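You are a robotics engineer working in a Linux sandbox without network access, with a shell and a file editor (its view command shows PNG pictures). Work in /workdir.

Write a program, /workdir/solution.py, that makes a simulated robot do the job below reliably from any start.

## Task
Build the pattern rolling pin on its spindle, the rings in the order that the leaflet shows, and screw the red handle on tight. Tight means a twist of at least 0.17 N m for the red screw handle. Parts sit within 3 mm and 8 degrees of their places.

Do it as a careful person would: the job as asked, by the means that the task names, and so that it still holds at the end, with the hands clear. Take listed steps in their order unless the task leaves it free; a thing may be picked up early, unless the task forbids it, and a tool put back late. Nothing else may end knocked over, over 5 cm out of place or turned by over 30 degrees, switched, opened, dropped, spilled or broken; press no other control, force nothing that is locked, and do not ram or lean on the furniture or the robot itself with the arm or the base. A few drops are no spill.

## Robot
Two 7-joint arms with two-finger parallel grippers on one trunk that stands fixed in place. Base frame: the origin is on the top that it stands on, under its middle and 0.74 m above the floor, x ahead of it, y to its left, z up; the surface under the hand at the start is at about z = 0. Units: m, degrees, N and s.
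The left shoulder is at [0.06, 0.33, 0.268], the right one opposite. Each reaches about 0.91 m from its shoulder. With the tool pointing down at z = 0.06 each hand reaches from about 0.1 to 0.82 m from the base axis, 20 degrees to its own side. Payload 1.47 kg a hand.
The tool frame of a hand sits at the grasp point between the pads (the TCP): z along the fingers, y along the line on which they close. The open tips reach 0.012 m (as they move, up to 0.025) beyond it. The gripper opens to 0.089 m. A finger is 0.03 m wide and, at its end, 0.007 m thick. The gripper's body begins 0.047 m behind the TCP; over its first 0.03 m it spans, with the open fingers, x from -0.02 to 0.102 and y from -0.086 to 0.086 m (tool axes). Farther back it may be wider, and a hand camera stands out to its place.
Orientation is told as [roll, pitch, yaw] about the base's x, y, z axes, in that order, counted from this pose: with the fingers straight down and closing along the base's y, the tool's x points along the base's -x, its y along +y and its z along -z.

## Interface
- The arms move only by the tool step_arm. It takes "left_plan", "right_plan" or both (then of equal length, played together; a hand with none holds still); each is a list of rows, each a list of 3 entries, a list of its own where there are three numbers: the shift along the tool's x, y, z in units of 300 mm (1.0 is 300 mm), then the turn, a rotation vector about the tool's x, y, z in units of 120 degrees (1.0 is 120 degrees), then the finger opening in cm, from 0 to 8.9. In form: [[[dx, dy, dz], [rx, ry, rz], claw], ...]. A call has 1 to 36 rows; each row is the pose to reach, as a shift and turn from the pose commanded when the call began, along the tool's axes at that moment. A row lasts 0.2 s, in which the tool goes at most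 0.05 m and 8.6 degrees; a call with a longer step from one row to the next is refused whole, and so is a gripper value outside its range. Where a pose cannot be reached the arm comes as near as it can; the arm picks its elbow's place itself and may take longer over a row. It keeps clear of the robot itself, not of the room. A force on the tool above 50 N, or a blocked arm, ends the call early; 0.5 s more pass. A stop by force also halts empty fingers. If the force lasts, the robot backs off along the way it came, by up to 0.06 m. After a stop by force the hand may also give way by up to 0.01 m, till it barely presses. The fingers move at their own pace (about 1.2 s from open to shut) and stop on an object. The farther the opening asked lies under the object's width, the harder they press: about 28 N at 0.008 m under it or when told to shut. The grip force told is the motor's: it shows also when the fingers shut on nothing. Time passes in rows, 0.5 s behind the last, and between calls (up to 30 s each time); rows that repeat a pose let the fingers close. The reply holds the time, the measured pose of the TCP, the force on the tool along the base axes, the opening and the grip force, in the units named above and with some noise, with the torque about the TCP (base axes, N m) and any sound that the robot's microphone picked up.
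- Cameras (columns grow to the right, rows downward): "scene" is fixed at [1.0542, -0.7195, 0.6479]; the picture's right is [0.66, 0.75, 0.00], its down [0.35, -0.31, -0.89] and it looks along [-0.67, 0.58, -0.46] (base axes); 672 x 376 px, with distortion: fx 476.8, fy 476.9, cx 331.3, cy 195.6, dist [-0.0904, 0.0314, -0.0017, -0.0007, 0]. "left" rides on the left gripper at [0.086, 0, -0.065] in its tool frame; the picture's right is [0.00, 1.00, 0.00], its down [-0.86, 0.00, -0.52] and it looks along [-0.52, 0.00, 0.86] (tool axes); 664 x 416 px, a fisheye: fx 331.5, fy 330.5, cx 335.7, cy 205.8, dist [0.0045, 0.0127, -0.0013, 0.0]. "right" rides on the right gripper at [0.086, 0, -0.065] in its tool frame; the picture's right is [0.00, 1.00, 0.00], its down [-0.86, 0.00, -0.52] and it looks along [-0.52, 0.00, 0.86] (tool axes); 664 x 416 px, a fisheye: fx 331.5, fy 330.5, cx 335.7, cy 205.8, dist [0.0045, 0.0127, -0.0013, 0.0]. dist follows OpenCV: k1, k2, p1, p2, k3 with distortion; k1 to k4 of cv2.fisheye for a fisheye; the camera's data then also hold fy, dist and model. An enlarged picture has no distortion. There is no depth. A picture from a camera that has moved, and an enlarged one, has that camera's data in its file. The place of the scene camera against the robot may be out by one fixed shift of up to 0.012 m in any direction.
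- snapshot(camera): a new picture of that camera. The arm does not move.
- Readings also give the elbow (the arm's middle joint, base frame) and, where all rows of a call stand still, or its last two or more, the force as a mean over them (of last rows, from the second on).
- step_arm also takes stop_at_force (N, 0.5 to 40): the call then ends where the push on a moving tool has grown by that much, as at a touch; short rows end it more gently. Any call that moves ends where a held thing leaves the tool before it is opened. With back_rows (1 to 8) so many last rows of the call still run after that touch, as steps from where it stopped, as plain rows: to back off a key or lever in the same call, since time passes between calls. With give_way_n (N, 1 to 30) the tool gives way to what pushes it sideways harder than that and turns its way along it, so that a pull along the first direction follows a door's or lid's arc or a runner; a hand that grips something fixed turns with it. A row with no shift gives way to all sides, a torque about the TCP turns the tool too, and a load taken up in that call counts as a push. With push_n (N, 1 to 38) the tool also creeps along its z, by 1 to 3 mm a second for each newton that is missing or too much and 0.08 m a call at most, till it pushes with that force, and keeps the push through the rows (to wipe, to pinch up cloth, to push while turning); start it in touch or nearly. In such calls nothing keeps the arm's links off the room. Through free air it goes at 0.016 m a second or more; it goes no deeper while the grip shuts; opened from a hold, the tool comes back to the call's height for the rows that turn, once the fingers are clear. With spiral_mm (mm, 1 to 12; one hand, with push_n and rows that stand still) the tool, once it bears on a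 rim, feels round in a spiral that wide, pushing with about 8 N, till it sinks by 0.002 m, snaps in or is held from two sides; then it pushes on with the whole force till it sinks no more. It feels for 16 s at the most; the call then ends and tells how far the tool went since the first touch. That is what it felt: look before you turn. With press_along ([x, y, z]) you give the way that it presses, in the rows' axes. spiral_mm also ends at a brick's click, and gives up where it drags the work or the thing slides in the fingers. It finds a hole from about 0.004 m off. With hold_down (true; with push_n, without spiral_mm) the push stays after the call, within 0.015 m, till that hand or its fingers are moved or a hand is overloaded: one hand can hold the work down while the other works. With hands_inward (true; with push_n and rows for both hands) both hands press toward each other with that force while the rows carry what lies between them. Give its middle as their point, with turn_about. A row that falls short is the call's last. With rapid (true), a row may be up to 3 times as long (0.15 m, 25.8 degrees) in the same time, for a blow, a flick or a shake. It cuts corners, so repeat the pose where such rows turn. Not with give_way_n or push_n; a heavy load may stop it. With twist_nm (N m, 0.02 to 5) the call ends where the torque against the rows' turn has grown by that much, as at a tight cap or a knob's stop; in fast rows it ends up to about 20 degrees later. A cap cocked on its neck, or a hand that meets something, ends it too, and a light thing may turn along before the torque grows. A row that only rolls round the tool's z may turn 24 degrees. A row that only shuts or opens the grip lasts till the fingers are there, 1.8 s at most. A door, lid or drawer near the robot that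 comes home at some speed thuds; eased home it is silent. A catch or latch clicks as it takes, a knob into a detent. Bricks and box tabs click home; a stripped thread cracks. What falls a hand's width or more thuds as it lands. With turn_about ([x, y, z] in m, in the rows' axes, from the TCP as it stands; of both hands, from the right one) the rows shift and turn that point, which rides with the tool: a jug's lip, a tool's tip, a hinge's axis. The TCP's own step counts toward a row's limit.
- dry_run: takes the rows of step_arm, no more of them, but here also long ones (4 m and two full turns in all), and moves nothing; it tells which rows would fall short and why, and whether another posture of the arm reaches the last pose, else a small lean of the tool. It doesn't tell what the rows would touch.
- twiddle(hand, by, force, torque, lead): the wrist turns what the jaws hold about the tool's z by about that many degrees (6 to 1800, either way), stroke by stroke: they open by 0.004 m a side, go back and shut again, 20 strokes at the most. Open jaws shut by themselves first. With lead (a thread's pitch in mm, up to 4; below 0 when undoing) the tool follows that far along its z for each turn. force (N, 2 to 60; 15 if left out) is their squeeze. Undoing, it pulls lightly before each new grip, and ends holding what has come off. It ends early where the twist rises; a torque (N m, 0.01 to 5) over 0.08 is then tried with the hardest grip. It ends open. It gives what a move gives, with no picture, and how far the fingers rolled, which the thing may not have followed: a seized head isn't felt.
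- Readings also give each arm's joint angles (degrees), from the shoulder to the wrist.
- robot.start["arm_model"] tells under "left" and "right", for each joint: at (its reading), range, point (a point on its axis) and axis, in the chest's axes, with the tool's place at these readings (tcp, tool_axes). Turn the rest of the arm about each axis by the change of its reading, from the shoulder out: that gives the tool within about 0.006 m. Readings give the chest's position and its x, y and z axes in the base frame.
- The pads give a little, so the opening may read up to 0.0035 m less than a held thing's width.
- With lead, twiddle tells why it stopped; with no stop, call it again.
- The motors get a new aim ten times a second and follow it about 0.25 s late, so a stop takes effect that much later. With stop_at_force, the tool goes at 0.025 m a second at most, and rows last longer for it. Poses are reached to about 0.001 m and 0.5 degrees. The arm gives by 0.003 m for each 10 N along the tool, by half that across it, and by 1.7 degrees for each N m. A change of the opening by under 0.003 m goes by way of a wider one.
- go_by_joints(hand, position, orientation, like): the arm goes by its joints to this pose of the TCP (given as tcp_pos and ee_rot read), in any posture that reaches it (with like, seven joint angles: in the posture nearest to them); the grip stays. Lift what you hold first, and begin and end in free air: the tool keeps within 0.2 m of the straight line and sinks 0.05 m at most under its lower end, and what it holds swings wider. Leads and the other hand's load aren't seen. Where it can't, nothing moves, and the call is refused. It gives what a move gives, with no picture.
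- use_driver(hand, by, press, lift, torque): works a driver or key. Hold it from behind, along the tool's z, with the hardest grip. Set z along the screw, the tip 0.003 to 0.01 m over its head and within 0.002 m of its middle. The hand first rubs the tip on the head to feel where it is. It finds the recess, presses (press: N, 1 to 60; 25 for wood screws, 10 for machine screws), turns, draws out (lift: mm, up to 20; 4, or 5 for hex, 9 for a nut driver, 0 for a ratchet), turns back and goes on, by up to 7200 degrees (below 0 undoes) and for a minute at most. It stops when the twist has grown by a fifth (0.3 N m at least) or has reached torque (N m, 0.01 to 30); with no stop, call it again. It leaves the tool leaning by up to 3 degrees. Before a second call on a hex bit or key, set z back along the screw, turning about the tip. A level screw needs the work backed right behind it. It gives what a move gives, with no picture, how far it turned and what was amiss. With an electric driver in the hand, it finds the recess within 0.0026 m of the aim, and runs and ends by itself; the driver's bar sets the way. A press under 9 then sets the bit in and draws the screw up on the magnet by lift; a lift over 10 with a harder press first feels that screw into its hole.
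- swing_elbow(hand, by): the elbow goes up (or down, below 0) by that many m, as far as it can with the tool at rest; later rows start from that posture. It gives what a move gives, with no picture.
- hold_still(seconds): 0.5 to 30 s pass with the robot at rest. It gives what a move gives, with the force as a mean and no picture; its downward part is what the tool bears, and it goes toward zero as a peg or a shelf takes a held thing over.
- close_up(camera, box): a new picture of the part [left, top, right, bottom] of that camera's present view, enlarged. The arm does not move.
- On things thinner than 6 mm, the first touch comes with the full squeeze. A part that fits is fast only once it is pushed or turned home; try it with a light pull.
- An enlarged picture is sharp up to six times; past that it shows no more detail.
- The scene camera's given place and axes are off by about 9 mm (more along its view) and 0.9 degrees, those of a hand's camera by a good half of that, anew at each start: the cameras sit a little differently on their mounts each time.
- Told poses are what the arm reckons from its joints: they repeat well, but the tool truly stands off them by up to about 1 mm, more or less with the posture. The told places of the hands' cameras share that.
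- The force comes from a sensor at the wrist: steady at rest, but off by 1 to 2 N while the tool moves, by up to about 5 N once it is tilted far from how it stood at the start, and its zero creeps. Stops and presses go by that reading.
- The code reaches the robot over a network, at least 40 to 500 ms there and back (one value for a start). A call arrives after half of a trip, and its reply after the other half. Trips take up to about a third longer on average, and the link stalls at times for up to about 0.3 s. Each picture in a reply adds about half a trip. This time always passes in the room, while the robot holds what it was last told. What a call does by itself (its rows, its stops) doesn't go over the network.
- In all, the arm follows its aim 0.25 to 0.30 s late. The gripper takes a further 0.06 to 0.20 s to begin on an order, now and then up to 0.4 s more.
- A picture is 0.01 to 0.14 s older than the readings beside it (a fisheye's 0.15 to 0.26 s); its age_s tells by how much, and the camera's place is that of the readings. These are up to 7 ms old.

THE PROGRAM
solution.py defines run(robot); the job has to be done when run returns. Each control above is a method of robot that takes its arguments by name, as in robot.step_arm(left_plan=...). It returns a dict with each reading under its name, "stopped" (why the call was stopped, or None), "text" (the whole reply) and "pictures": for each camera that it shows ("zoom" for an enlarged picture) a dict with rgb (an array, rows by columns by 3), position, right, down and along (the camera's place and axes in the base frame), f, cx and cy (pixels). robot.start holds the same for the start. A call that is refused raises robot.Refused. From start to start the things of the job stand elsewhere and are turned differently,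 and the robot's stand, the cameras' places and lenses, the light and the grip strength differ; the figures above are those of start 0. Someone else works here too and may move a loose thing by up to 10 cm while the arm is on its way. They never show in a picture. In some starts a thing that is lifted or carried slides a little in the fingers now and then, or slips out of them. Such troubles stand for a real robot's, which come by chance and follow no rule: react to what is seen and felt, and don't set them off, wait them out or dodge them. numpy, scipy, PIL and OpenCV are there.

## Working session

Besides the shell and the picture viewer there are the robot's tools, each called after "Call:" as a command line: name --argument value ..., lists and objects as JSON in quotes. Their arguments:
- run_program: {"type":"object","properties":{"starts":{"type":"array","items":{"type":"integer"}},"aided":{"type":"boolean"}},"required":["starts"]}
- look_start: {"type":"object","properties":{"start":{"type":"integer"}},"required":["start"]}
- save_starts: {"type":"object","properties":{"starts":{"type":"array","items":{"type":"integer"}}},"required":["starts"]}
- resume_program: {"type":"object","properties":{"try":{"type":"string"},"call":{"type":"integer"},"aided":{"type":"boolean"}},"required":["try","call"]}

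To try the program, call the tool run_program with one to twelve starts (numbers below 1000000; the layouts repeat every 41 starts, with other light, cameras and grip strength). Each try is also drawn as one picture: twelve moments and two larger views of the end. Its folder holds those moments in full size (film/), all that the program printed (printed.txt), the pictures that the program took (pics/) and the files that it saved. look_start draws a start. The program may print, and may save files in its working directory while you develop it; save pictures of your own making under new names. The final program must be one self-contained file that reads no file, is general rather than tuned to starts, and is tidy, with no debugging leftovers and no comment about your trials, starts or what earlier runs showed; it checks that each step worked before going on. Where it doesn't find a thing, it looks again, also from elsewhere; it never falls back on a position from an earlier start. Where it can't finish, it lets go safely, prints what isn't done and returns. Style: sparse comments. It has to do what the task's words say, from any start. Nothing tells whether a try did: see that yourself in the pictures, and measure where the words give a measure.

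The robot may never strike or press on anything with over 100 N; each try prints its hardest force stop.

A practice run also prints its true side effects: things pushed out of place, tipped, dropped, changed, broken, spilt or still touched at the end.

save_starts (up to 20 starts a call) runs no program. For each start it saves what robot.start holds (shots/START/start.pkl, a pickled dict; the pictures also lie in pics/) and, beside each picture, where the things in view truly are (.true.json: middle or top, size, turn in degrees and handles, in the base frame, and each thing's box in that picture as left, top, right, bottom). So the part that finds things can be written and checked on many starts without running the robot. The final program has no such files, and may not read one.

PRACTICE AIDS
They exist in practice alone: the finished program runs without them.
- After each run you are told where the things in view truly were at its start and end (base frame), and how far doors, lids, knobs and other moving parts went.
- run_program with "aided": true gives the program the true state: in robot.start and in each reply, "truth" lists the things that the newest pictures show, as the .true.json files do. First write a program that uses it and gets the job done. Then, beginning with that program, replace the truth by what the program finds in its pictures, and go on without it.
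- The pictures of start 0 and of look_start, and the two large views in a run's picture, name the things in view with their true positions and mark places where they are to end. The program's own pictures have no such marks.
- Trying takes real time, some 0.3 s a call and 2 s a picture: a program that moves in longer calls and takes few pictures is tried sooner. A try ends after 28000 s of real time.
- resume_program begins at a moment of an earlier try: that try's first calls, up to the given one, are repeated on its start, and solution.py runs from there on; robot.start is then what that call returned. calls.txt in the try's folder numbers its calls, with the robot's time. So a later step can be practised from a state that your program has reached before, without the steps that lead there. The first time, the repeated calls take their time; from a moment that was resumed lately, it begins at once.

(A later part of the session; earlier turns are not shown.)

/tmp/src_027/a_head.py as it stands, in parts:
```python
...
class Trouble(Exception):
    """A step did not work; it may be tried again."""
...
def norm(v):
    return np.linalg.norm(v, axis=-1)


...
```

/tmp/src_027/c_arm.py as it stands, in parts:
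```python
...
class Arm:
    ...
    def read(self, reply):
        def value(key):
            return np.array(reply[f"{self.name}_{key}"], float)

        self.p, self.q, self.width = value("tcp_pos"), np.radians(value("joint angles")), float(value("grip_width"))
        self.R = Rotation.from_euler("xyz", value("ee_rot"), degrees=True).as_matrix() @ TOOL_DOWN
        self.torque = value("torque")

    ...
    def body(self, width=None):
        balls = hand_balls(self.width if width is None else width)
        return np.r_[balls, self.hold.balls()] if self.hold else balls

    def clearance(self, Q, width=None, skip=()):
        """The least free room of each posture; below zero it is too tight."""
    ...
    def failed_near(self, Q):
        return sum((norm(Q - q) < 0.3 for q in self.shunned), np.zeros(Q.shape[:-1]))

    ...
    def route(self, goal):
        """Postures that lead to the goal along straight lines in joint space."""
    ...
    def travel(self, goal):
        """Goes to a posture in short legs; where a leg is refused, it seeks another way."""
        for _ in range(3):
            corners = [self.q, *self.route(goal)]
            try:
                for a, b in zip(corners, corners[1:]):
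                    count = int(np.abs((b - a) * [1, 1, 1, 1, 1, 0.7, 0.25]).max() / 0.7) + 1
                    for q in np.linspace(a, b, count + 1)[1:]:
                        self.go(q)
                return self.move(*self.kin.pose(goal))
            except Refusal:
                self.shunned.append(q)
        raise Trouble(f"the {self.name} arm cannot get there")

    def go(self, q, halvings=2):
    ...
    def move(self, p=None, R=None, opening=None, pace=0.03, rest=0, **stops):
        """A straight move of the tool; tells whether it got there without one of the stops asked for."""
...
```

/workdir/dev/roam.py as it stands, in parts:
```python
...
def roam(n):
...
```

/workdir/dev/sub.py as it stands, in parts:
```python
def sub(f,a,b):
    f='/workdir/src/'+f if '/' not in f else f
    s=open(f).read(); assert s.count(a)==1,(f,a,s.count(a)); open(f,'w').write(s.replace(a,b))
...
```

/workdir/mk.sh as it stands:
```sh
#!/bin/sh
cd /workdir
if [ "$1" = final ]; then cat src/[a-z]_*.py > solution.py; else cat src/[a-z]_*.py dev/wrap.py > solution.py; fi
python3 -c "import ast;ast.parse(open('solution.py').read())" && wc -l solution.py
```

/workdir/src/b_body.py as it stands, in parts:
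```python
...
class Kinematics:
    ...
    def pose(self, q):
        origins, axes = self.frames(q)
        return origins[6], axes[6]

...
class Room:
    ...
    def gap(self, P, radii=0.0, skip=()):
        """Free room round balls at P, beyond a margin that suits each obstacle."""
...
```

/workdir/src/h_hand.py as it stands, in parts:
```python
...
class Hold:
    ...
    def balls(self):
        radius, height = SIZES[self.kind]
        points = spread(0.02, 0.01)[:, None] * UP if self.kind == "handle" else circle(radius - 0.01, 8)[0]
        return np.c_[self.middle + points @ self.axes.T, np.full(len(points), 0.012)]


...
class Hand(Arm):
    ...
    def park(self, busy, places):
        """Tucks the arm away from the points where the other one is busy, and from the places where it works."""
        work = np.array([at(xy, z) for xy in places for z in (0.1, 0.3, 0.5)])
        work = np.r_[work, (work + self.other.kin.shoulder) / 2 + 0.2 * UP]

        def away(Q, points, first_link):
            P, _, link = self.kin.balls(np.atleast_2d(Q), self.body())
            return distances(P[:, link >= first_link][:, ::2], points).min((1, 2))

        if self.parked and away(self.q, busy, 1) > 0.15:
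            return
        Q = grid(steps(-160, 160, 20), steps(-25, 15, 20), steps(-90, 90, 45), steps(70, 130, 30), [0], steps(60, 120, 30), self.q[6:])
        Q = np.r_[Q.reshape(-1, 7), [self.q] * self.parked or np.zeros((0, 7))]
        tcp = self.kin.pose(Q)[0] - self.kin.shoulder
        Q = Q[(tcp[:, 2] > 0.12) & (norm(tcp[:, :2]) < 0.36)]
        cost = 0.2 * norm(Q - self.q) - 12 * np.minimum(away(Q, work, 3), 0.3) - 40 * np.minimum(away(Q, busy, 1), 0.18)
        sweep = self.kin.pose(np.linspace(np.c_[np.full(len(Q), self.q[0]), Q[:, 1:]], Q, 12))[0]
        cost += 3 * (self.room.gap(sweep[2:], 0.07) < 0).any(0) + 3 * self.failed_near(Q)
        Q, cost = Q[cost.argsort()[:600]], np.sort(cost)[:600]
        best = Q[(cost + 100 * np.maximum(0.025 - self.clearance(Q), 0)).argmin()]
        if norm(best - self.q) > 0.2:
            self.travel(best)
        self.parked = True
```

```bash
cd /workdir && cat src/g_parts.py; cat dev/wrap.py dev/roam.py dev/dry.py dev/dryall.sh
```

```text
# ---------------------------------------------------------------- finding the parts

RIMS = {"green": (-0.35, -0.78, -0.22), "yellow": (0.28, -1.3, 0.04), "red": (1.08, -0.25, -0.9), "blue": (-0.42, 0.4, -0.45),
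        "brown": (0.48, -0.42, -0.75)}
BARE = [(-0.26, -0.07, -0.25), (-0.26, -0.07, -0.8), (0.2, -0.33, -0.03)]  # table, shaded table, wood


def redness(colours):
    r, g, b = np.moveaxis(colours, -1, 0)
    return np.clip(((r - np.maximum(g, b) - np.abs(g - b)) / (r + 25) - 0.15) / 0.15, 0, 1)


def greyness(colours):
    return np.clip((0.22 - norm(shade(colours, 1)[..., :2] - [0.07, -0.06])) / 0.1, 0, 1).astype(np.float32)


def likeness(kind, colours):
    """How much colours look like the side of a part of that kind."""
    if kind == "handle":
        return redness(colours)
    if kind == "spacer":
        return greyness(colours) * np.clip((colours[..., 0] - 100) / 30, 0, 1)
    hue = np.array(RIMS.get(kind, (0.24, -0.4))[:2])
    return np.clip((0.12 + 0.25 * norm(hue) - norm(shade(colours, 1)[..., :2] - hue)) / 0.1 + 0.5, 0, 1).astype(np.float32)


def peaks(score, floor, apart):
    """Rows and columns of the highest cells in their neighbourhoods, the best first."""
    cells, kept = np.argwhere((score > floor) & (score >= cv2.dilate(score, disc(apart)))), np.zeros((0, 2), int)
    for cell in cells[np.argsort(-score[tuple(cells.T)])]:
        if (norm(kept - cell) > apart).all():
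            kept = np.r_[kept, [cell]]
    return tuple(kept.T)


def spot_parts(view, room, solid=None):
    """Places that may hold a part: a dark hole in a bright face, or else a solid patch with the colour of that kind."""
    step, reach = 0.0015, 0.1 + view.eye[2]
    P = grid(view.eye[0] + spread(reach, step), view.eye[1] + spread(reach, step), [0.014])[:, :, 0]
    colours = blur(view.sample(P), 1.2)
    table, red = is_table(colours), colours[..., 0]
    near = (norm(P[..., :2] - view.eye[:2]) < reach) & (cv2.blur(table.astype(np.float32), (71, 71)) > 0.2)
    if solid:
        alike = near & (likeness(solid, colours) > 0.5)
        if solid != "handle":
            alike[alike] = ~room.hides(view.eye, view.onto(P[alike], 0), 0)
        depth = blur(cv2.distanceTransform(alike.astype(np.uint8), cv2.DIST_L2, 3) * step, 3)
        found = peaks(depth, 0.22 * min(SIZES[solid][1], 0.023), 25)
        return P[found][depth[found] < 0.028]
    around = np.min([np.roll(red * ~table, np.round(heading(a)[:2] * 0.013 / step).astype(int), (0, 1)) for a in steps(0, 330, 30)], axis=0)
    return P[peaks(blur((around - red) / (around + 20), 1) * (around > 70) * (red > 5) * near, 0.08, 12)]


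def kind_by_colour(view, top, radii=(0.0229, 0.0255)):
    """Which holed part has its top there, by the colours beside its hole; None if they suit none."""
    away = circle(1)[1]
    away = away[away @ unit((top - view.eye) * [1, 1, 0]) > -0.2]
    face, core, *rims = (np.median(view.sample(top + r * away), 0) for r in (0.0135, 0.0198, *radii))
    if shade(face, 1)[0] < -0.1 or face.min() < 20:
        return None
    if face[2] > 0.72 * face[0] and norm(np.log((core + 1) / face)) > 0.3:
        return "spacer"
    for rim in rims:
        misfit = norm((shade(rim, face[1]) - np.array([*RIMS.values(), *BARE])) * [1, 1, 0.7])
        if misfit.min() > 0.65 or face[2] > 0.9 * face[0]:
            return None
        if misfit.argmin() < len(RIMS):
            return list(RIMS)[misfit.argmin()]
    return "disc"


def measure_holed(view, seen, room, kind=None):
    """The ring, spacer or disc whose hole is seen about that point, or None."""
    rough, fine = Edges(view, seen, 0.0012), Edges(view, seen, 0.0004)
    floor, fits = room.floor(view.onto(seen, PLATE[2] + 0.014)), []
    for shape in [kind] if kind else [RINGS[0], "spacer", "disc"]:
        z, top = floor + SIZES[shape][1] / 2, floor + SIZES[shape][1]
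        pose, score = best_pose(lambda poses: rough.part(shape, *upright(poses, z)), view.onto(seen, top) * [1, 1, 0],
                                (0.006, 0.006, 0.7), (0.0012, 0.0012, 0.175), 2)
        found = kind or kind_by_colour(view, at(pose, top))
        if found and SIZES[found] == SIZES[shape]:
            fits.append((score, found, pose, z))
    if not fits:
        return None
    _, kind, pose, z = max(fits, key=first)
    pose = best_pose(lambda poses: fine.part(kind, *upright(poses, z)), pose, (0.0008, 0.0008, 0.12), (0.0004, 0.0004, 0.03), 3)[0]
    sure = rough.hole(kind, *upright(pose, z)) > 0.5 and rough.rim(kind, *upright(pose, z)) > 0.25
    return Part(kind, pose, pose[2], floor=floor) if sure else None


def measure_solid(view, seen, room, kind):
    """The handle, or another part on its edge, whose silhouette covers the coloured patch about that point; or None."""
    step, sight, distance = 0.0008, unit(seen - view.eye), norm(seen - view.eye)
    across = unit(np.cross(view.axes[:, 1], sight))
    frame = np.array([np.cross(sight, across), across])
    P = seen + step * (grid(np.arange(160), np.arange(160)) - 80) @ frame
    rgb = view.sample(P, blur(view.rgb, max(0.4 * step * view.picture["f"] / distance, 0.8)))
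    (radius, height), handle = SIZES[kind], kind == "handle"
    alike = np.maximum(likeness(kind, rgb), likeness("disc", rgb) * (kind in RINGS))
    fixture = np.kron(room.hides(view.eye, view.onto(P[2::4, 2::4], 0), -0.003), np.ones((4, 4))) > 0
    own = alike * (handle | ~fixture)
    outline = handle_outline(circle(1, 16)[1] @ turn("z", 0.2)) if handle else circle(radius - 0.001, 20)[0]
    body = np.r_[outline + height / 2 * UP, outline - height / 2 * UP]

    def mask(points):
        rays = points - view.eye
        pixels = (rays @ frame[::-1].T) * (distance / step / (rays @ sight))[:, None] + 80
        return cv2.fillConvexPoly(np.zeros((160, 160), np.uint8), cv2.convexHull(np.round(16 * pixels).astype(np.int32)), 1, shift=4)

    def cover(poses):
        return np.array([cv2.mean(worth, m)[0] * cv2.countNonZero(m) for m in map(mask, placed(points, poses))])

    fits, worth = [], 0.8 * own + 1.2 * alike - 1
    for pitch, turns in ((np.pi / 2, 1.5), (0.0, 0.6))[:1 + handle]:
        part = Part(kind, seen, pitch=pitch, floor=room.floor(seen))
        points = body @ turn("y", pitch).T + part.middle[2] * UP
        pose, score = best_pose(cover, view.onto(seen, part.middle[2]) * [1, 1, 0], (0.02, 0.02, turns), (0.004, 0.004, 0.3))
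        part.xy, part.yaw, points = pose[:2], pose[2], placed(points, pose)
        whole, top = mask(points), mask(points[points[:, 2] > points[:, 2].max() - 0.002])
        lit = (cv2.mean(rgb, top)[0] + 1) / (cv2.mean(rgb, whole)[0] + 1)
        fits.append((score * np.clip(lit, 1, 1.6) ** 0.35, part, whole, points))
    _, part, whole, points = max(fits, key=first)
    around, whole = cv2.dilate(whole, disc(6)) > cv2.dilate(whole, disc(2)), whole > 0
    clear = view.shows(points, 2).all() and ((rgb.max(-1) < 50) & ~fixture)[around].mean() < 0.12
    on_table = handle or (is_table(rgb) | fixture)[around].mean() > 0.35
    stands_out = alike[whole].mean() > 0.7 and own[whole].mean() > 0.3 and (own + alike)[around].mean() < 0.56
    if not part.lying and distance < 0.25 and end_is_holed(view, part, 1):
        part.pitch = np.pi
    return part if clear and on_table and stands_out else None


def end_is_holed(view, part, side):
    """Whether the end of the handle on that side of its axis shows a hole."""
    middle = part.middle + side * part.height / 2 * part.axes[:, 2]
    centres = middle + grid(spread(0.003, 0.001), spread(0.003, 0.001), [0]).reshape(-1, 1, 3) @ part.axes.T
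    inner, outer = (np.median(view.sample(centres + circle(r, 12)[0] @ part.axes.T), 1) for r in (0.002, 0.007))
    return norm(np.log((inner + 10) / (outer + 10))).max() > 0.45


def measure_held(view, kind, middle, axes, across):
    """The pose of a part that may have slid between the pads, or turned about the line across them; None if unseen."""
    ahead = unit(np.cross(across, axes[:, 2]))

    def poses(changes):
        spun = Rotation.from_rotvec(changes[:, 3:4] * across) * Rotation.from_rotvec(changes[:, 4:5] * axes[:, 2])
        return middle + changes[:, :3] @ np.array([ahead, across, axes[:, 2]]), spun.as_matrix() @ axes

    def scorer(edges):
        return lambda changes: edges.part(kind, *poses(changes)) - np.abs(changes) @ [5, 0, 5, 0.3, 0]

    def fit(freedom):
        near = np.array([0.001, 0.001, 0.001, 0.04, 0.04]) * (np.array(freedom) > 0)
        change = best_pose(scorer(rough), np.zeros(5), freedom, (0.0015, 0.0015, 0.0015, 0.1, 0.1), 3)[0]
        for _ in range(3):
            change, score = best_pose(scorer(fine), change, near / 2, np.maximum(near, 1e-9) / 2, 2)
        return score - 0.015 * np.count_nonzero(freedom), change

    rough, fine = Edges(view, middle, 0.001), Edges(view, middle, 0.0003)
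    spin = 0 if kind == "handle" else 0.2
    score, change = max((fit((0.009, 0.0015, slide, tip, spin)) for slide, tip in ((0, 0), (0.015, 0), (0.015, 0.5))), key=first)
    return tuple(v[0] for v in poses(change[None])) if score > 0.2 else None


def measure_on_spindle(view, kind, spindle, low, high):
    """The part of that kind whose lower face is on the spindle between two heights, or None."""
    radius, height = SIZES[kind]
    middle, spin = at(spindle.xy, (low + high + height) / 2), kind == "handle"
    grey = greyness(blur(view.rgb, 1.5))

    def scorer(gap):
        def score(poses):
            pose = poses[:, :3], turn("z", poses[:, 3])
            if kind != "spacer":
                return edges.rim(kind, *pose)
            face = view.sample(pose[0][:, None] + height / 2 * UP + circle(radius - 0.0015)[0], grey).mean(-1)
            return face * (edges.rim(kind, *pose) + edges.prism(circle(radius), height, *pose)) / 1.5

        edges = Edges(view, middle, gap)
        return score

    pose = best_pose(scorer(0.001), [*middle, spindle.yaw], (0.001, 0.001, (high - low) / 2, 0.8 * spin), (0.001, 0.001, 0.0015, 0.1), 2)[0]
    pose, fit = best_pose(scorer(0.0004), pose, (0.001, 0.001, 0.002, 0.04 * spin), (0.00025, 0.00025, 0.0005, 0.02), 2)
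    top = pose[:3] + height / 2 * UP
    if kind == "handle":
        suits = redness(np.median(view.sample(top + circle(0.008)[0]), 0)) > 0.5
    else:
        is_grey = np.median(view.sample(top + circle(0.0135)[0], grey)) > 0.5
        suits = is_grey if kind == "spacer" else not is_grey and kind_by_colour(view, top, [0.0229]) == kind
    return Part(kind, pose, pose[3], floor=pose[2] - height / 2) if fit > 0.42 and suits else None


class Survey:
    """Sightings of still things from many poses tell both where they are and how the hand cameras sit."""

    def __init__(self):
        self.fixes = np.zeros((2, 6))
        self.things, self.sightings = [], []

    def settled(self, camera):
        return len({tuple(s[2]) for s in self.sightings if s[0] == camera}) >= 3

    def add(self, camera, view, thing, point, doubt=1.0):
        if thing not in self.things:
            self.things.append(thing)
        told, ray = View(view.picture), point - view.eye
        doubt *= 0.0002 + 0.0025 * (ray @ ray) / abs(ray[2])
        self.sightings.append((camera, self.things.index(thing), told.eye, told.axes, ray @ view.axes, point[2], doubt))

    def adjust(self):
        if not self.sightings:
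            return
        camera, thing, eyes, axes, rays, heights, doubts = map(np.array, zip(*self.sightings))
        shares = (thing == np.arange(len(self.things))[:, None]) / doubts ** 2
        shares /= shares.sum(1, keepdims=True)

        def places(fixes):
            fix = fixes.reshape(2, 6)[camera]
            eye = eyes + np.einsum("nij,nj->ni", axes, fix[:, :3])
            ray = np.einsum("nij,nj->ni", axes, Rotation.from_rotvec(fix[:, 3:]).apply(rays))
            return (eye + ray * ((heights - eye[:, 2]) / ray[:, 2])[:, None])[:, :2]

        def misfits(fixes):
            xy = places(fixes)
            return np.r_[((xy - (shares @ xy)[thing]) / doubts[:, None]).ravel(), fixes / usual]

        usual = np.tile(np.repeat([0.005, 0.008], 3), 2)
        fixes = optimize.least_squares(misfits, self.fixes.ravel(), x_scale=usual, loss="soft_l1", f_scale=1.5).x
        self.fixes = fixes.reshape(2, 6)
        for item, xy in zip(self.things, shares @ places(fixes)):
            item.xy = xy


# ================= DEV =================
import pickle,time,traceback,sys
np.set_printoptions(precision=4,suppress=True,linewidth=200)
def kind_of(n):
    for k in ('spacer','disc','handle')+RINGS:
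        if k in n: return k
class Log:
    def __init__(s,robot): s.r=robot;s.start=robot.start;s.Refused=robot.Refused;s.n=0;s.log={};s.truth=robot.start.get('truth');s.t=0;s.f=open('dev.txt','w')
    def say(s,*a): print('#%d %.0fs'%(s.n,s.t),*a,file=s.f,flush=True)
    def __getattr__(s,name):
        def f(**kw):
            try: r=getattr(s.r,name)(**kw)
            except s.Refused as e:
                s.say('REFUSED',name,e,np.round(kw.get('like',0)));raise
            s.n+=1;s.t=r.get('clock',s.t)
            if r.get('pictures'): s.truth=r.get('truth')
            s.log[s.n]=(name,kw,{k:({c:{a:b for a,b in p.items() if a!='rgb'} for c,p in v.items()} if k=='pictures' else v) for k,v in r.items() if k!='text'})
            ex={k:v for k,v in r.items() if not k.startswith(('left_','right_','chest','text','clock','truth','pictures','left joints','right joints','stopped in','taken','stops so','head pan')) and v is not None}
            if ex and name not in('close_up','snapshot'): s.say('  ',name,str(ex)[:170])
            if name=='go_by_joints':
                d=np.array(r[kw['hand']+'_joint angles'])-kw['like']
                if abs(d).max()>20: s.say('   like off',d.round())
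            return r
        return f
LOG=None
def nearest_true(kind,P):
    c=[t for t in (LOG.truth or []) if kind_of(t['name'])==kind]
    return min(c,key=lambda t:norm(np.array(t['centre'])-P),default=None)
def err(kind,middle,axes):
    t=nearest_true(kind,middle)
    if not t: return ''
    return 'err %s yaw %.1f truetilt %s'%(((middle-t['centre'])*1000).round(1),np.degrees(wrap(np.arctan2(axes[1,0],axes[0,0])-np.radians(t['yaw']),np.pi/2)),t['tilt'])
def hook(cls,name,after=None,before=None):
    old=getattr(cls,name)
    def new(self,*a,**k):
        b=before(self,*a) if before else None
        try: r=old(self,*a,**k)
        except Trouble as e:
            LOG.say(name,'TROUBLE',e);raise
        if after: after(self,r,b,*a)
        return r
    setattr(cls,name,new)
def _obs(self,r,b,hand):
    worst=max([(norm(np.array(nearest_true(p.kind,p.middle)['centre'])-p.middle),p.kind) for p in r[1] if nearest_true(p.kind,p.middle)],default=(0,''))
    LOG.say('observe',hand.name,hand.p.round(2),'seen',len(r[1]),'known',len(self.room.parts),'worst %.1f %s'%(worst[0]*1000,worst[1]),'fix',(self.survey.fixes[hand.camera]*1000).round(1))
hook(Job,'observe',_obs)
hook(Job,'get_bearings',lambda s,r,b:LOG.say('bearings',s.room.leaflet,s.room.wall,s.builder.name,s.focus))
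hook(Job,'survey_spindle',lambda s,r,b:LOG.say('spindle',s.room.spindle.xy,np.degrees(s.room.spindle.yaw).round(1),s.builder.name,s.room.wall))
hook(Job,'read_order',lambda s,r,b:LOG.say('order',r))
hook(Job,'grasp',None,lambda s,h,p,plan:LOG.say('GRASP',h.name,p.kind,p.xy,'cost %.1f'%plan[0],np.degrees(plan[2][0][:2]).round(),plan[2][0][2],np.degrees(plan[1]).round()))
hook(Job,'set_down',lambda s,r,b,h:LOG.say('set down',s.focus))
def _ch(s,r,b):
    h=s.builder;H=h.hold
    LOG.say('hold',H.kind,'moved',((H.middle-b.middle)*1000).round(1),np.degrees(Rotation.from_matrix(H.axes@b.axes.T).as_rotvec()).round(1),err(H.kind,*H.part_pose(h.p,h.R)))
hook(Job,'check_hold',_ch,lambda s:s.builder.hold)
hook(Job,'lower_on_tip',lambda s,r,b,*a:LOG.say('lowered to %.4f'%s.bottom(),'level %.4f'%s.room.spindle.level,s.room.spindle.xy))
hook(Job,'look_at_stack',lambda s,r,b,k,seat:LOG.say('stack',k,r[0] and ('%.4f'%r[0].floor,err(k,r[0].middle,r[0].axes))))
hook(Job,'test_twist',lambda s,r,b:LOG.say('twist',r,s.builder.p))
hook(Hand,'park',lambda s,r,b,*a:norm(b-s.q)>.05 and LOG.say('park',s.name,np.degrees(s.q).round()),lambda s,*a:s.q);hook(Job,'find_hole',lambda s,r,b,p:LOG.say('hole',r.xy,np.degrees(r.yaw).round(),nearest_true('handle',r.middle)));hook(Job,'offer');hook(Job,'thread');hook(Job,'screw')
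_b=Job.build
def _build(s):
    try: _b(s)
    except (Stuck,Trouble): raise
    except Exception: traceback.print_exc(file=sys.stdout); raise
Job.build=_build
_run=run
def run(robot):
    global LOG
    LOG=Log(robot);t=time.process_time()
    try: _run(LOG)
    except Exception: traceback.print_exc(file=sys.stdout)
    finally:
        pickle.dump(LOG.log,open('log.pkl','wb'));LOG.say('cpu %.0f'%(time.process_time()-t))
"""dry stress test of searching and parking"""
exec(open('/workdir/dev/dry.py').read().split("if __name__")[0])
class V:
    def sample(s,P): return np.broadcast_to(TABLE_COLOUR,P.shape)
def roam(n):
    j=Dry(Fake(n)); t=time.process_time(); rng=np.random.default_rng(n)
    j.get_bearings(); true_room(things(n),j.room); sp=j.room.spindle; rel=(GROUND-at(sp.xy,0))@turn('z',sp.yaw)
    j.table=(rel[...,1]<.55)&(rel[...,1]>-.25)&(abs(rel[...,0])<.5); j.observe=lambda h:(V(),[])
    over=[(0,[(at(sp.xy,z),tool_axes(yaw)) for z in (0.33,0.26,0.19)],None) for yaw in steps(0,270,90)]
    if not j.builder.choose(over,skip=(sp,j.builder.other)): j.builder=j.builder.other
    parks=[]; hard=[0]
    for h in j.hands:
        def park(*a,h=h):
            q=h.q; Hand.park(h,*a)
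            if norm(q-h.q)>.1: parks.append((h.name[0],int(np.degrees(h.q[0]))))
        def route(goal,h=h):
            c=Hand.route(h,goal); way=np.array([h.q,*c]); Q=np.concatenate([np.linspace(a,b,30) for a,b in zip(way,way[1:])])
            hard[0]+=h.clearance(Q).min()<min(.015,h.clearance(way[[0,-1]]).min()-.004); return c
        h.park=park; h.route=route
    buf=io.StringIO()
    with contextlib.redirect_stdout(buf):
        for k in range(2): j.search(lambda:0,sp.xy,.2+.1*k)
        for p in j.room.parts[:3]:
            plan=j.builder.plan_grip(p,grips_for(p))
            try:
                if plan: j.send(j.builder,plan[1])
            except Trouble as e: print('GRIP',e)
    far=[p for p in parks if (p[1] if p[0]=='l' else -p[1])<-85 or (p[0]=='l' and p[1]>85 and abs(j.room.wall[0][1])>.7)]
    print(n,'wall',j.room.wall[0][:2].round(1),'parks',len(parks),'far',far,'tight',hard[0],'calls',j.robot.calls,'cpu %.0f'%(time.process_time()-t),Counter(buf.getvalue().split('\n')[:-1]).most_common(),flush=True)
for n in sys.argv[1:]: roam(int(n))
"""kinematic dry run of the planner with true places; usage: dry.py starts..."""
exec(open('/workdir/dev/lib.py').read())
import io,contextlib,traceback
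class Fake:
    class Refused(Exception): pass
    def __init__(s,n):
        s.start=Mock(n).start; s.calls=0
        s.kin={h:Kinematics(s.start['arm_model'][h],s.start['chest position']) for h in('left','right')}
        s.q={h:np.radians(s.start[h+'_joint angles']) for h in s.kin}; s.w={h:WIDE for h in s.kin}; s.obj={h:0 for h in s.kin}
    def reply(s):
        r={'stopped':None}; s.calls+=1
        for h in s.kin:
            p,R=s.kin[h].pose(s.q[h])
            r.update({h+'_tcp_pos':p,h+'_ee_rot':Rotation.from_matrix(R@TOOL_DOWN).as_euler('xyz',degrees=True),h+'_joint angles':np.degrees(s.q[h]),h+'_grip_width':s.w[h],h+'_torque':np.zeros(3)})
        return r
    def go_by_joints(s,hand,position,orientation,like): s.q[hand]=np.radians(like); return s.reply()
    def step_arm(s,**kw):
        for h in s.kin:
            rows=kw.get(h+'_plan')
            if rows:
                p,R=s.kin[h].pose(s.q[h])
                for d,r,w in rows:
                    q=s.kin[h].follow(s.q[h],p+R@np.array(d)*.3,R@Rotation.from_rotvec(np.array(r)*120,degrees=True).as_matrix())
                    if q is None:
                        Q=s.kin[h].solve(p+R@np.array(d)*.3,R@Rotation.from_rotvec(np.array(r)*120,degrees=True).as_matrix())
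                        if abs(s.q[h][1])>.2 or not len(Q): break
                        q=Q[norm(Q-s.q[h]).argmin()]
                    s.q[h]=q; s.w[h]=max(w/100,s.obj[h])
        return s.reply()
class Dry(Job):
    def observe(s,hand): return None,list(s.room.parts)
    def check_hold(s): pass
    def find_hole(s,part):
        try: return Job.find_hole(s,part)
        except (AttributeError,KeyError): return part
    def shut(s,hand,part):
        s.robot.obj[hand.name]=2*part.radius; Job.shut(hand,part); s.robot.obj[hand.name]=2*part.radius
    def let_go(s,hand):
        s.robot.obj[hand.name]=0
        if hand.hold and norm(hand.p[:2]-s.room.spindle.xy)<.03: s.on=hand.hold.kind
        Job.let_go(s,hand)
    def look_at_stack(s,kind,seat):
        on,s.on=getattr(s,'on',None),None
        class V:
            onto=staticmethod(lambda *a:0)
        return (Part(kind,s.room.spindle.xy,floor=seat) if on==kind else None),V
    def screw(s):
        s.let_go(s.builder); s.withdraw(s.builder); return True
    def grasp(s,hand,part,plan):
        g=plan[2][0]
        if hand is not s.builder or g[1] or g[2] or plan[0]>3: print(f'  {hand.name[0]} {part.kind} {part.xy.round(2)} c{plan[0]:.1f} t{np.degrees(g[1]):.0f} s{g[2]} q5/6 {np.degrees(plan[1][4:6]).round()}')
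        return Job.grasp(s,hand,part,plan)
def dry(n,edit=None):
    j=Dry(Fake(n)); t=time.process_time()
    j.get_bearings(); leaflet=j.room.leaflet; true_room(things(n),j.room); j.survey.add=lambda *a:0
    sp=j.room.spindle; nrm=j.room.wall[0]; rel=(GROUND-at(sp.xy,0))@turn('z',sp.yaw)
    j.table=(rel[...,1]<.55)&(rel[...,1]>-.25)&(abs(rel[...,0])<.5)
    if edit: edit(j)
    j.focus=sp.xy
    over=[(0,[(at(sp.xy,z),tool_axes(yaw)) for z in (0.33,0.26,0.19)],None) for yaw in steps(0,270,90)]
    if not j.builder.choose(over,skip=(sp,j.builder.other)): j.builder=j.builder.other
    print(n,j.builder.name,sp.xy,flush=True)
    try:
        order='green spacer yellow spacer red spacer blue spacer brown disc handle'.split()
        if not edit: j.make_room(order)
        for k in order[:-1]*(not edit): j.fit(k)
        j.fasten()
    except Stuck as e: print('  STUCK',e)
    except Exception: traceback.print_exc(file=sys.stdout)
    print('  calls',j.robot.calls,'cpu %.0f'%(time.process_time()-t),flush=True)
if __name__=='__main__':
    for n in map(int,sys.argv[1:]): dry(n)
#!/bin/sh
cd /workdir
OMP_NUM_THREADS=1 python3 dev/dry.py $(seq 0 2 39) > /tmp/dry0.txt 2>&1 &
OMP_NUM_THREADS=1 python3 dev/dry.py $(seq 1 2 39) > /tmp/dry1.txt 2>&1; wait
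cat /tmp/dry0.txt /tmp/dry1.txt | uniq -c | sed 's/^ *1 //' | grep -v -E "^  calls .* cpu ([0-9]|1[0-9])$|^  [lr] .* c[0-4]\.. t(0|15|30) s0" | awk '{printf "%s%s", (/^[0-9]+ (right|left)/ ? "\n" : " |"), $0}' | tr -s ' ' | grep '|' | cut -c1-420
```

```bash
cd /workdir && cat dev/sub.py && python3 - <<'E'
exec(open('dev/sub.py').read())
sub('src/c_arm.py','''        """Goes to a posture in short legs; where a leg is refused, it seeks another way."""
        for _ in range(3):
            corners = [self.q, *self.route(goal)]
            try:
                for a, b in zip(corners, corners[1:]):
                    count = int(np.abs((b - a) * [1, 1, 1, 1, 1, 0.7, 0.25]).max() / 0.7) + 1
                    for q in np.linspace(a, b, count + 1)[1:]:
                        self.go(q)
                return self.move(*self.kin.pose(goal))
            except Refusal:
                self.shunned.append(q)
        raise Trouble(f"the {self.name} arm cannot get there")
''','''        """Goes to a posture in short legs; where a leg is refused or ends in another posture, it seeks a new way."""
        for _ in range(4):
            corners = [self.q, *self.route(goal)]
            legs = [q for a, b in zip(corners, corners[1:])
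                    for q in np.linspace(a, b, int(np.abs((b - a) * [1, 1, 1, 1, 1, 0.7, 0.25]).max() / 0.7) + 2)[1:]]
            with suppress(Refusal):
                for q in legs:
                    self.go(q)
                    if q is legs[-1]:
                        return self.move(*self.kin.pose(goal))
                    if np.abs(self.q - q).max() > 0.5:
                        break
            self.shunned.append(q)
        raise Trouble(f"the {self.name} arm cannot get there")
''')
E
grep -h "like off" runs/0*/dev.txt | wc -l; grep "like off" runs/02[3-9]*/dev.txt | tail -30
```

```text
def sub(f,a,b):
    f='/workdir/src/'+f if '/' not in f else f
    s=open(f).read(); assert s.count(a)==1,(f,a,s.count(a)); open(f,'w').write(s.replace(a,b))
def subfn(f,name,new,indent='    '):
    """replace a whole def (with decorators left alone)"""
    import re
    f='/workdir/src/'+f
    s=open(f).read()
    m=re.search(r'^'+indent+r'def '+name+r'\(.*?(?=^\n+'+(indent+r'(?:def |@)|^\n+\S' if indent else r'\S')+r'|\Z)',s,re.S|re.M)
    assert m,(f,name)
    open(f,'w').write(s[:m.start()]+new.lstrip('\n')+s[m.end():])
69
runs/027_start22/dev.txt:#28 30s    like off [ 22.   1. -22.  -0.  -1.   0.   1.]
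runs/027_start28/dev.txt:#36 38s    like off [ -36.   26.    9.  -24.  195. -202.  163.]
runs/027_start28/dev.txt:#55 69s    like off [ 30.   8. -15.  -8.  -1.  -0.  39.]
runs/027_start35/dev.txt:#159 235s    like off [ -0.  11.   0.  11.  -0. -23.   0.]
runs/028_start30/dev.txt:#24 24s    like off [-24.  -0.  24.  -0.  -1.   0.   1.]
runs/028_start30/dev.txt:#29 33s    like off [-27.   0.  27.   0.   0.  -0.  -0.]
runs/028_start30/dev.txt:#108 154s    like off [-25.  28.  24.  13. -15. -38. -32.]
runs/028_start33/dev.txt:#487 842s    like off [  1.  -3. -13.  -0.  22.   0. -10.]
runs/028_start33/dev.txt:#499 866s    like off [ 21.  13.  -4.  -0. -19.   1.  19.]
runs/028_start33/dev.txt:#606 1037s    like off [ 22.   0. -21.  -0.  -0.   0.   0.]
runs/028_start33/dev.txt:#616 1054s    like off [-24.   1.  24.  -1.  -1.   1.   1.]
runs/028_start38/dev.txt:#362 482s    like off [ 23.   0. -23.  -0.  -0.   0.   0.]
runs/028_start38/dev.txt:#383 520s    like off [-55.  21. -19.  -5.  64.  34. -26.]
runs/028_start38/dev.txt:#384 522s    like off [-51.  24. -40.  -5.  73.  33. -29.]
runs/029_start25/dev.txt:#28 31s    like off [-33.   0.  34.   0.  -1.  -0.   1.]
runs/029_start25/dev.txt:#228 356s    like off [-37.  11. -18.  -2.  36.   8. -25.]
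runs/029_start25/dev.txt:#239 374s    like off [ 33.  17.  12.  -1. -26.   6.  26.]
runs/029_start25/dev.txt:#240 376s    like off [ 23.  11.  12.  -2. -18.   8.  19.]
runs/029_start25/dev.txt:#241 378s    like off [ 20.   9.  13.  -2. -15.   8.  17.]
runs/029_start25/dev.txt:#242 381s    like off [-74.  56. -77. -11.  67.  52. -68.]
runs/029_start25/dev.txt:#243 383s    like off [-67.  12. -25.  -5.  46.  21. -49.]
runs/029_start25/dev.txt:#351 563s    like off [-52.  12.  30.  -2.  22.  13. -12.]
runs/029_start25/dev.txt:#352 568s    like off [  76.    0.  -81.  -52. -182. -119. -168.]
runs/029_start25/dev.txt:#823 1328s    like off [-20.   0.  20.   0.  -0.  -0.   0.]
runs/029_start28/dev.txt:#36 37s    like off [ -41.   25.   10.  -24.  197. -202.  160.]
runs/029_start28/dev.txt:#211 297s    like off [-62.  61. 127.  -6. -35.  25.  50.]
runs/029_start28/dev.txt:#212 300s    like off [ 80.  65. -10. -10. -24.  38.  68.]
runs/029_start28/dev.txt:#213 303s    like off [ 38.  19.  -4.  -3. -18.  13.  27.]
runs/029_start4/dev.txt:#670 1039s    like off [ 33.  32. -95.  -6.  59.  25. -25.]
runs/029_start4/dev.txt:#671 1041s    like off [ 15.  15. -85.  12.  31.  17. -18.]
```

```bash
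cd /workdir && cat dev/calls.py; python3 dev/calls.py 027_start28 33 42; python3 dev/calls.py 029_start25 348 356
```

```text
import pickle,sys,numpy as np
L=pickle.load(open(f'/workdir/runs/{sys.argv[1]}/log.pkl','rb'))
for n in range(int(sys.argv[2]),int(sys.argv[3])+1):
    if n not in L: continue
    name,kw,r=L[n]
    h=kw.get('hand') or kw.get('camera') or ('left' if 'left_plan' in kw else 'right')
    x=''
    if name=='step_arm': row=kw[h+'_plan'][-1]; x='%d rows %s %s %s'%(len(kw[h+'_plan']),(np.array(row[0])*300).round(1),(np.array(row[1])*120).round(1),row[2])
    if name=='go_by_joints': x=str(np.round(kw['position'],3))
    print(n,name,h,x,'->',r.get(h+'_tcp_pos',''),r.get(h+'_ee_rot',''),r.get(h+'_grip_width',''),r.get(h+'_contact_force',''),(r.get('stopped') or '')[:70],[k+': '+str(v)[:110] for k,v in r.items() if 'reach' in k or 'sound' in k or 'heard' in k] or '')
33 step_arm right 1 rows [0. 0. 0.] [0. 0. 0.] 8.9 -> [0.2199, -0.1205, 0.3202] [0.2, -45.0, -35.6] 0.089 [-0.5, -0.5, -0.4]  
34 close_up right  ->      
35 close_up scene  ->      
36 go_by_joints right [ 0.108 -0.141  0.56 ] -> [0.1084, -0.1413, 0.5593] [32.4, -17.5, -18.2] 0.089 [-0.4, 0.2, 0.1]  
37 go_by_joints right [ 0.1  -0.12  0.42] -> [0.0998, -0.1201, 0.4201] [-0.1, -45.0, 4.8] 0.089 [-0.5, -0.1, -0.1]  
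38 step_arm right 1 rows [0. 0. 0.] [0. 0. 0.] 8.9 -> [0.0999, -0.12, 0.4199] [-0.1, -45.0, 4.7] 0.089 [-0.6, -0.1, -0.2]  
39 close_up right  ->      
40 go_by_joints left [0.25  0.569 0.588] -> [0.2503, 0.5698, 0.5877] [-10.9, 0.8, 81.5] 0.089 [-0.1, 0.1, -0.6]  
41 go_by_joints left [0.204 0.625 0.565] -> [0.2039, 0.6247, 0.5648] [-3.1, 1.0, 100.7] 0.089 [-0.2, 0.1, -0.3]  
42 go_by_joints left [0.122 0.683 0.527] -> [0.1226, 0.6837, 0.5268] [3.2, 4.0, 119.7] 0.089 [-0.1, 0.2, -0.5]  
348 snapshot left  ->      
349 go_by_joints left [0.107 0.633 0.587] -> [0.1048, 0.6326, 0.5874] [16.6, 10.9, -124.3] 0.0889 [0.1, -0.5, 0.4]  
350 step_arm left 1 rows [0. 0. 0.] [0. 0. 0.] 8.9 -> [0.1068, 0.6326, 0.5871] [16.1, 10.8, -124.4] 0.0889 [0.2, -0.3, 0.1]  
351 go_by_joints right [ 0.351 -0.626  0.63 ] -> [0.3513, -0.6251, 0.6307] [-55.2, 8.3, 110.1] 0.0616 [-0.2, -0.6, 0.3]  
352 go_by_joints right [ 0.064 -0.842  0.652] -> [0.0644, -0.8409, 0.6521] [-86.5, -7.8, 48.8] 0.0616 [-0.2, -0.5, 0.1]  
353 go_by_joints right [-0.385 -0.691  0.521] -> [-0.3841, -0.691, 0.5208] [-86.4, -41.1, -23.6] 0.0616 [-0.3, -0.1, 0.3]  
354 go_by_joints right [-0.416 -0.25   0.274] -> [-0.4168, -0.2503, 0.2742] [-28.8, -46.0, -136.5] 0.0616 [-0.5, -0.2, 0.1]  
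355 go_by_joints right [-0.057 -0.151  0.136] -> [-0.0576, -0.1516, 0.1364] [0.2, -0.3, 151.8] 0.0616 [-0.5, -0.1, 0.0]  
356 go_by_joints right [-0.057 -0.151  0.086] -> [-0.0576, -0.1511, 0.0859] [-0.1, 0.0, 152.1] 0.0616 [-0.3, -0.4, 0.1]  
```

```bash
cd /workdir && python3 - <<'E'
exec(open('dev/sub.py').read())
sub('src/c_arm.py','''                    if np.abs(self.q - q).max() > 0.5:
                        break
''','''                    if norm(np.subtract(*self.kin.balls(np.array([q, self.q]), self.body())[0])).max() > 0.07:
                        break
''')
sub('src/h_hand.py','''        cost = 0.2 * norm(Q - self.q) - 12 * np.minimum(away(Q, work, 3), 0.3) - 40 * np.minimum(away(Q, busy, 1), 0.18)
        sweep = self.kin.pose(np.linspace(np.c_[np.full(len(Q), self.q[0]), Q[:, 1:]], Q, 12))[0]
        cost += 3 * (self.room.gap(sweep[2:], 0.07) < 0).any(0) + 3 * self.failed_near(Q)
''','''        crowding = 0.18 - np.minimum(away(Q, busy, 1), 0.18)
        sweep = self.kin.pose(np.linspace(np.c_[np.zeros(len(Q)), Q[:, 1:]], Q, 12))[0]
        cost = (0.2 * norm(Q - self.q) - 12 * np.minimum(away(Q, work, 3), 0.3) + 20 * crowding + 100 * np.maximum(crowding - 0.03, 0)
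                + 6 * (self.room.gap(sweep[3:], 0.07) < 0).any(0) + 3 * self.failed_near(Q))
''')
E
./mk.sh; (OMP_NUM_THREADS=1 python3 dev/roam.py 4 28 1 6 10 15 > /tmp/r0.txt 2>&1 & OMP_NUM_THREADS=1 python3 dev/roam.py 0 3 22 25 30 33 > /tmp/r1.txt 2>&1; wait); cat /tmp/r0.txt /tmp/r1.txt
```

```text
1843 solution.py
4 wall [0. 1.] parks 9 far [] tight 0 calls 84 cpu 12 [('Looking round: there is no free way for the left arm.', 1)]
28 wall [1. 0.] parks 11 far [('r', 99)] tight 0 calls 113 cpu 10 []
1 wall [0. 1.] parks 12 far [] tight 0 calls 97 cpu 15 [('Looking round: there is no free way for the left arm.', 1)]
6 wall [0. 1.] parks 8 far [] tight 0 calls 91 cpu 10 []
10 wall [1. 0.] parks 13 far [] tight 0 calls 96 cpu 10 []
15 wall [0. 1.] parks 9 far [('r', 99), ('l', 159)] tight 1 calls 102 cpu 21 [('Looking round: there is no free way for the left arm.', 2)]
0 wall [0. 1.] parks 8 far [] tight 0 calls 91 cpu 8 []
3 wall [0. 1.] parks 10 far [] tight 0 calls 91 cpu 9 []
22 wall [0. 1.] parks 8 far [] tight 0 calls 92 cpu 9 []
25 wall [1. 0.] parks 11 far [] tight 1 calls 99 cpu 10 []
30 wall [1. 0.] parks 8 far [] tight 0 calls 85 cpu 9 []
33 wall [0. 1.] parks 9 far [] tight 0 calls 92 cpu 16 [('Looking round: there is no free way for the left arm.', 1)]
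```

```bash
cd /workdir && python3 - <<'E'
exec(open('dev/sub.py').read())
sub('src/h_hand.py','np.c_[np.zeros(len(Q)), Q[:, 1:]], Q, 12)','np.c_[-Q[:, 2], Q[:, 1:]], Q, 12)')
sub('/workdir/dev/roam.py','int(np.degrees(h.q[0]))','int(np.degrees(h.q[0]+h.q[2]))')
E
./mk.sh; (OMP_NUM_THREADS=1 python3 dev/roam.py 4 28 1 6 10 15 > /tmp/r0.txt 2>&1 & OMP_NUM_THREADS=1 python3 dev/roam.py 0 3 22 25 30 33 > /tmp/r1.txt 2>&1; wait); cat /tmp/r0.txt /tmp/r1.txt
```

```text
1843 solution.py
4 wall [0. 1.] parks 9 far [] tight 0 calls 84 cpu 13 [('Looking round: there is no free way for the left arm.', 1)]
28 wall [1. 0.] parks 11 far [] tight 0 calls 113 cpu 10 []
1 wall [0. 1.] parks 12 far [] tight 0 calls 97 cpu 15 [('Looking round: there is no free way for the left arm.', 1)]
6 wall [0. 1.] parks 8 far [] tight 0 calls 91 cpu 10 []
10 wall [1. 0.] parks 13 far [] tight 0 calls 96 cpu 9 []
15 wall [0. 1.] parks 9 far [('l', 159)] tight 1 calls 102 cpu 22 [('Looking round: there is no free way for the left arm.', 2)]
0 wall [0. 1.] parks 8 far [] tight 0 calls 91 cpu 9 []
3 wall [0. 1.] parks 10 far [] tight 0 calls 91 cpu 9 []
22 wall [0. 1.] parks 8 far [] tight 0 calls 92 cpu 10 []
25 wall [1. 0.] parks 11 far [] tight 1 calls 99 cpu 10 []
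30 wall [1. 0.] parks 8 far [] tight 0 calls 85 cpu 9 []
33 wall [0. 1.] parks 9 far [] tight 0 calls 92 cpu 15 [('Looking round: there is no free way for the left arm.', 1)]
```

```bash
cd /workdir && cat > /tmp/roam2.py <<'E'
src=open('/workdir/dev/roam.py').read()
src=src.replace("if norm(q-h.q)>.1: parks","if norm(q-h.q)>.1: print('P',h.name,np.degrees(h.q).round(),h.p.round(2),'other',h.other.p.round(2),file=sys.stderr)\n            if norm(q-h.q)>.1: parks")
src=src.replace("c=Hand.route(h,goal);","print('R',h.name,np.degrees(h.q).round(),'->',np.degrees(goal).round(),h.kin.pose(goal)[0].round(2),'clr',h.clearance(np.array([h.q,goal])).round(3),file=sys.stderr);c=Hand.route(h,goal);print('   ok',len(c),file=sys.stderr);")
exec(src)
E
python3 /tmp/roam2.py 15 2>&1 | cut -c1-200 | tail -75
```

```text
R left [  44.  -20.   -8.  116.   -3.   83. -144.] -> [ -60.  -25.   45.  100.    0.  120. -144.] [0.33 0.36 0.42] clr [-0.016  0.047]
   ok 2
P left [ -60.  -25.   45.  100.    0.  120. -144.] [0.33 0.36 0.42] other [ 0.35 -0.18  0.38]
R right [  64.  -33.  -25.  118.  -13.   92. -138.] -> [ 30. -11.  -4.  93.  12.  92. -63.] [ 0.42 -0.1   0.46] clr [0.149 0.139]
   ok 1
R right [ 30. -11.  -4.  93.  12.  92. -63.] -> [ 53.  16.   3.  60. -13.  95.  54.] [0.42 0.1  0.46] clr [0.139 0.134]
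   ok 1
R right [ 53.  16.   3.  60. -13.  95.  54.] -> [ 23.  10. -16.  69. -11.  96.  66.] [ 0.58 -0.3   0.46] clr [0.134 0.132]
   ok 1
R left [ -60.  -25.   45.  100.    0.  120. -144.] -> [   0.  -25.    0.   70.    0.   90. -144.] [0.4  0.33 0.73] clr [0.047 0.009]
   ok 1
P left [   0.  -25.    0.   70.    0.   90. -144.] [0.4  0.33 0.73] other [ 0.58 -0.3   0.46]
R right [ 23.  10. -16.  69. -11.  96.  66.] -> [ 57.  12.  12.  67.   2.  87. -21.] [0.26 0.2  0.46] clr [0.132 0.095]
   ok 1
R right [ 57.  12.  12.  67.   2.  87. -21.] -> [  71.  -20.    1.   99.   14.  105. -105.] [0.1  0.   0.46] clr [0.095 0.031]
   ok 1
R right [  71.  -20.    1.   99.   14.  105. -105.] -> [38. 31. -4. 38. -6. 99. 33.] [ 0.58 -0.    0.46] clr [0.031 0.141]
   ok 1
R right [38. 31. -4. 38. -6. 99. 33.] -> [  0. -25. -45.  70.   0. 120.  33.] [ 0.21 -0.6   0.59] clr [0.141 0.101]
   ok 1
P right [ -0. -25. -45.  70.   0. 120.  33.] [ 0.21 -0.6   0.59] other [0.4  0.33 0.73]
R left [   0.  -25.    0.   70.    0.   90. -144.] -> [ 46.  14. -60.  71.  26.  97. -69.] [0.58 0.3  0.46] clr [0.009 0.029]
   ok 2
R left [ 46.  14. -60.  71.  26.  97. -69.] -> [ 14.  37.   4.  45.  11.  94. -72.] [0.66 0.1  0.36] clr [0.029 0.068]
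   ok 1
R right [ -0. -25. -45.  70.   0. 120.  33.] -> [100. -25. -45.  70.   0. 120.  33.] [ 0.3  -0.14  0.59] clr [0.101 0.101]
   ok 1
P right [100. -25. -45.  70.   0. 120.  33.] [ 0.3  -0.14  0.59] other [0.66 0.1  0.36]
R left [ 14.  37.   4.  45.  11.  94. -72.] -> [ 91.  10.   1.  69. -13.  94.  60.] [ 0.1  -0.2   0.46] clr [0.068 0.043]
   ok 2
R left [ 91.  10.   1.  69. -13.  94.  60.] -> [-60. -25.  45.  70.   0. 120.  60.] [0.37 0.32 0.59] clr [0.043 0.063]
   ok 3
P left [-60. -25.  45.  70.  -0. 120.  60.] [0.37 0.32 0.59] other [ 0.3  -0.14  0.59]
R right [100. -25. -45.  70.   0. 120.  33.] -> [ 33.  -2.  -9.  85.   8.  86. -36.] [ 0.5  -0.1   0.46] clr [0.101 0.16 ]
   ok 1
R right [ 33.  -2.  -9.  85.   8.  86. -36.] -> [ 34.  -6.  22.  86. -12.  98.  84.] [0.34 0.   0.46] clr [0.16  0.125]
   ok 1
R right [ 34.  -6.  22.  86. -12.  98.  84.] -> [ 19.  36.  -6.  29.  -7. 104.  42.] [ 0.66 -0.2   0.46] clr [0.125 0.135]
   ok 1
R left [-60. -25.  45.  70.  -0. 120.  60.] -> [  0. -25.   0.  70.   0.  90.  60.] [0.4  0.33 0.73] clr [0.063 0.009]
   ok 1
P left [  0. -25.   0.  70.   0.  90.  60.] [0.4  0.33 0.73] other [ 0.66 -0.2   0.46]
R right [ 19.  36.  -6.  29.  -7. 104.  42.] -> [ 51.  23.  14.  52.   1.  93. -27.] [0.34 0.2  0.46] clr [0.135 0.138]
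   ok 1
R left [  0. -25.   0.  70.   0.  90.  60.] -> [160. -25.   0.  70.   0. 120.  60.] [-0.17  0.25  0.63] clr [ 0.009 -0.004]
   ok 7
P left [160. -25.   0.  70.   0. 120.  60.] [-0.17  0.25  0.63] other [0.34 0.2  0.46]
R right [ 51.  23.  14.  52.   1.  93. -27.] -> [ 82.  -4.  11.  84. -14. 100.  90.] [0.1  0.1  0.46] clr [0.119 0.032]
   ok 2
R right [ 82.  -4.  11.  84. -14. 100.  90.] -> [ -5.   8.   3.  72. -13.  93.  57.] [ 0.58 -0.4   0.46] clr [0.032 0.14 ]
   ok 1
R right [ -5.   8.   3.  72. -13.  93.  57.] -> [-20. -25.   0.  70.   0.  90.  57.] [ 0.38 -0.45  0.73] clr [0.14  0.143]
   ok 1
P right [-20. -25.   0.  70.   0.  90.  57.] [ 0.38 -0.45  0.73] other [-0.17  0.25  0.63]
R left [160. -25.   0.  70.   0. 120.  60.] -> [ 21.  20. -16.  54.  -9. 108.  93.] [0.58 0.3  0.46] clr [-0.004  0.049]
R left [160. -25.   0.  70.   0. 120.  60.] -> [ 11.  20.   0.  53. -15. 109.  96.] [0.58 0.3  0.46] clr [-0.004  0.037]
R left [160. -25.   0.  70.   0. 120.  60.] -> [ 30.  21. -31.  54.  -4. 108.  90.] [0.58 0.3  0.46] clr [-0.004  0.062]
   ok 5
R left [ 30.  21. -31.  54.  -4. 108.  90.] -> [-60. -25.  45.  70.   0. 120.  90.] [0.37 0.32 0.59] clr [0.062 0.064]
   ok 2
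P left [-60. -25.  45.  70.  -0. 120.  90.] [0.37 0.32 0.59] other [ 0.38 -0.45  0.73]
R right [-20. -25.   0.  70.   0.  90.  57.] -> [ 62.   8.  -0. 134.   0.  38.  66.] [0.27 0.06 0.08] clr [0.143 0.055]
   ok 1
R right [ 62.   8.  -0. 134.   0.  38.  66.] -> [ 42.  16.   5. 122.  -2.  42.  48.] [0.4  0.03 0.09] clr [0.055 0.058]
   ok 2
R right [ 42.  16.   5. 122.  -2.  42.  48.] -> [43. 52.  2. 63. -2. 65. 90.] [0.55 0.15 0.08] clr [0.058 0.036]
   ok 2
15 wall [0. 1.] parks 9 far [('l', 159)] tight 1 calls 102 cpu 19 [('Looking round: there is no free way for the left arm.', 2)]
```

```bash
cd /workdir && python3 - <<'E'
exec(open('dev/sub.py').read())
sub('src/h_hand.py','''        cost = (0.2 * norm(Q - self.q) - 12 * np.minimum(away(Q, work, 3), 0.3) + 20 * crowding + 100 * np.maximum(crowding - 0.03, 0)
                + 6 * (self.room.gap(sweep[3:], 0.07) < 0).any(0) + 3 * self.failed_near(Q))
        Q, cost = Q[cost.argsort()[:600]], np.sort(cost)[:600]
        best = Q[(cost + 100 * np.maximum(0.025 - self.clearance(Q), 0)).argmin()]
''','''        gap = np.concatenate([self.clearance(some) for some in np.array_split(Q, 8)])
        cost = 0.2 * norm(Q - self.q) - 12 * np.minimum(away(Q, work, 3), 0.3) + 3 * self.failed_near(Q)
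        cost += 20 * crowding + 100 * np.maximum(crowding - 0.03, 0) + 100 * np.maximum(0.025 - gap, 0)
        best = Q[(cost + 20 * (gap < 0.004) + 10 * (self.room.gap(sweep[3:], 0.07) < 0).any(0)).argmin()]
''')
E
./mk.sh; (OMP_NUM_THREADS=1 python3 dev/roam.py 4 28 1 6 10 15 > /tmp/r0.txt 2>&1 & OMP_NUM_THREADS=1 python3 dev/roam.py 0 3 22 25 30 33 > /tmp/r1.txt 2>&1; wait); cat /tmp/r0.txt /tmp/r1.txt;  python3 /tmp/roam2.py 4 2>&1 | cut -c1-200 | grep -B1 -A1 -P '^R.*\n' | awk '/^R/{if(p)print "FAILED " l; p=1; l=$0; next} {p=0}' 
```

```text
1843 solution.py
4 wall [0. 1.] parks 9 far [] tight 0 calls 90 cpu 7 []
28 wall [1. 0.] parks 11 far [] tight 0 calls 113 cpu 10 []
1 wall [0. 1.] parks 12 far [] tight 0 calls 99 cpu 10 []
6 wall [0. 1.] parks 8 far [] tight 0 calls 91 cpu 10 []
10 wall [1. 0.] parks 13 far [] tight 0 calls 96 cpu 10 []
15 wall [0. 1.] parks 9 far [] tight 1 calls 93 cpu 10 []
0 wall [0. 1.] parks 8 far [] tight 0 calls 91 cpu 8 []
3 wall [0. 1.] parks 10 far [] tight 0 calls 91 cpu 8 []
22 wall [0. 1.] parks 8 far [] tight 0 calls 92 cpu 9 []
25 wall [1. 0.] parks 11 far [] tight 1 calls 99 cpu 10 []
30 wall [1. 0.] parks 8 far [] tight 0 calls 85 cpu 9 []
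33 wall [0. 1.] parks 10 far [] tight 1 calls 102 cpu 12 []
```

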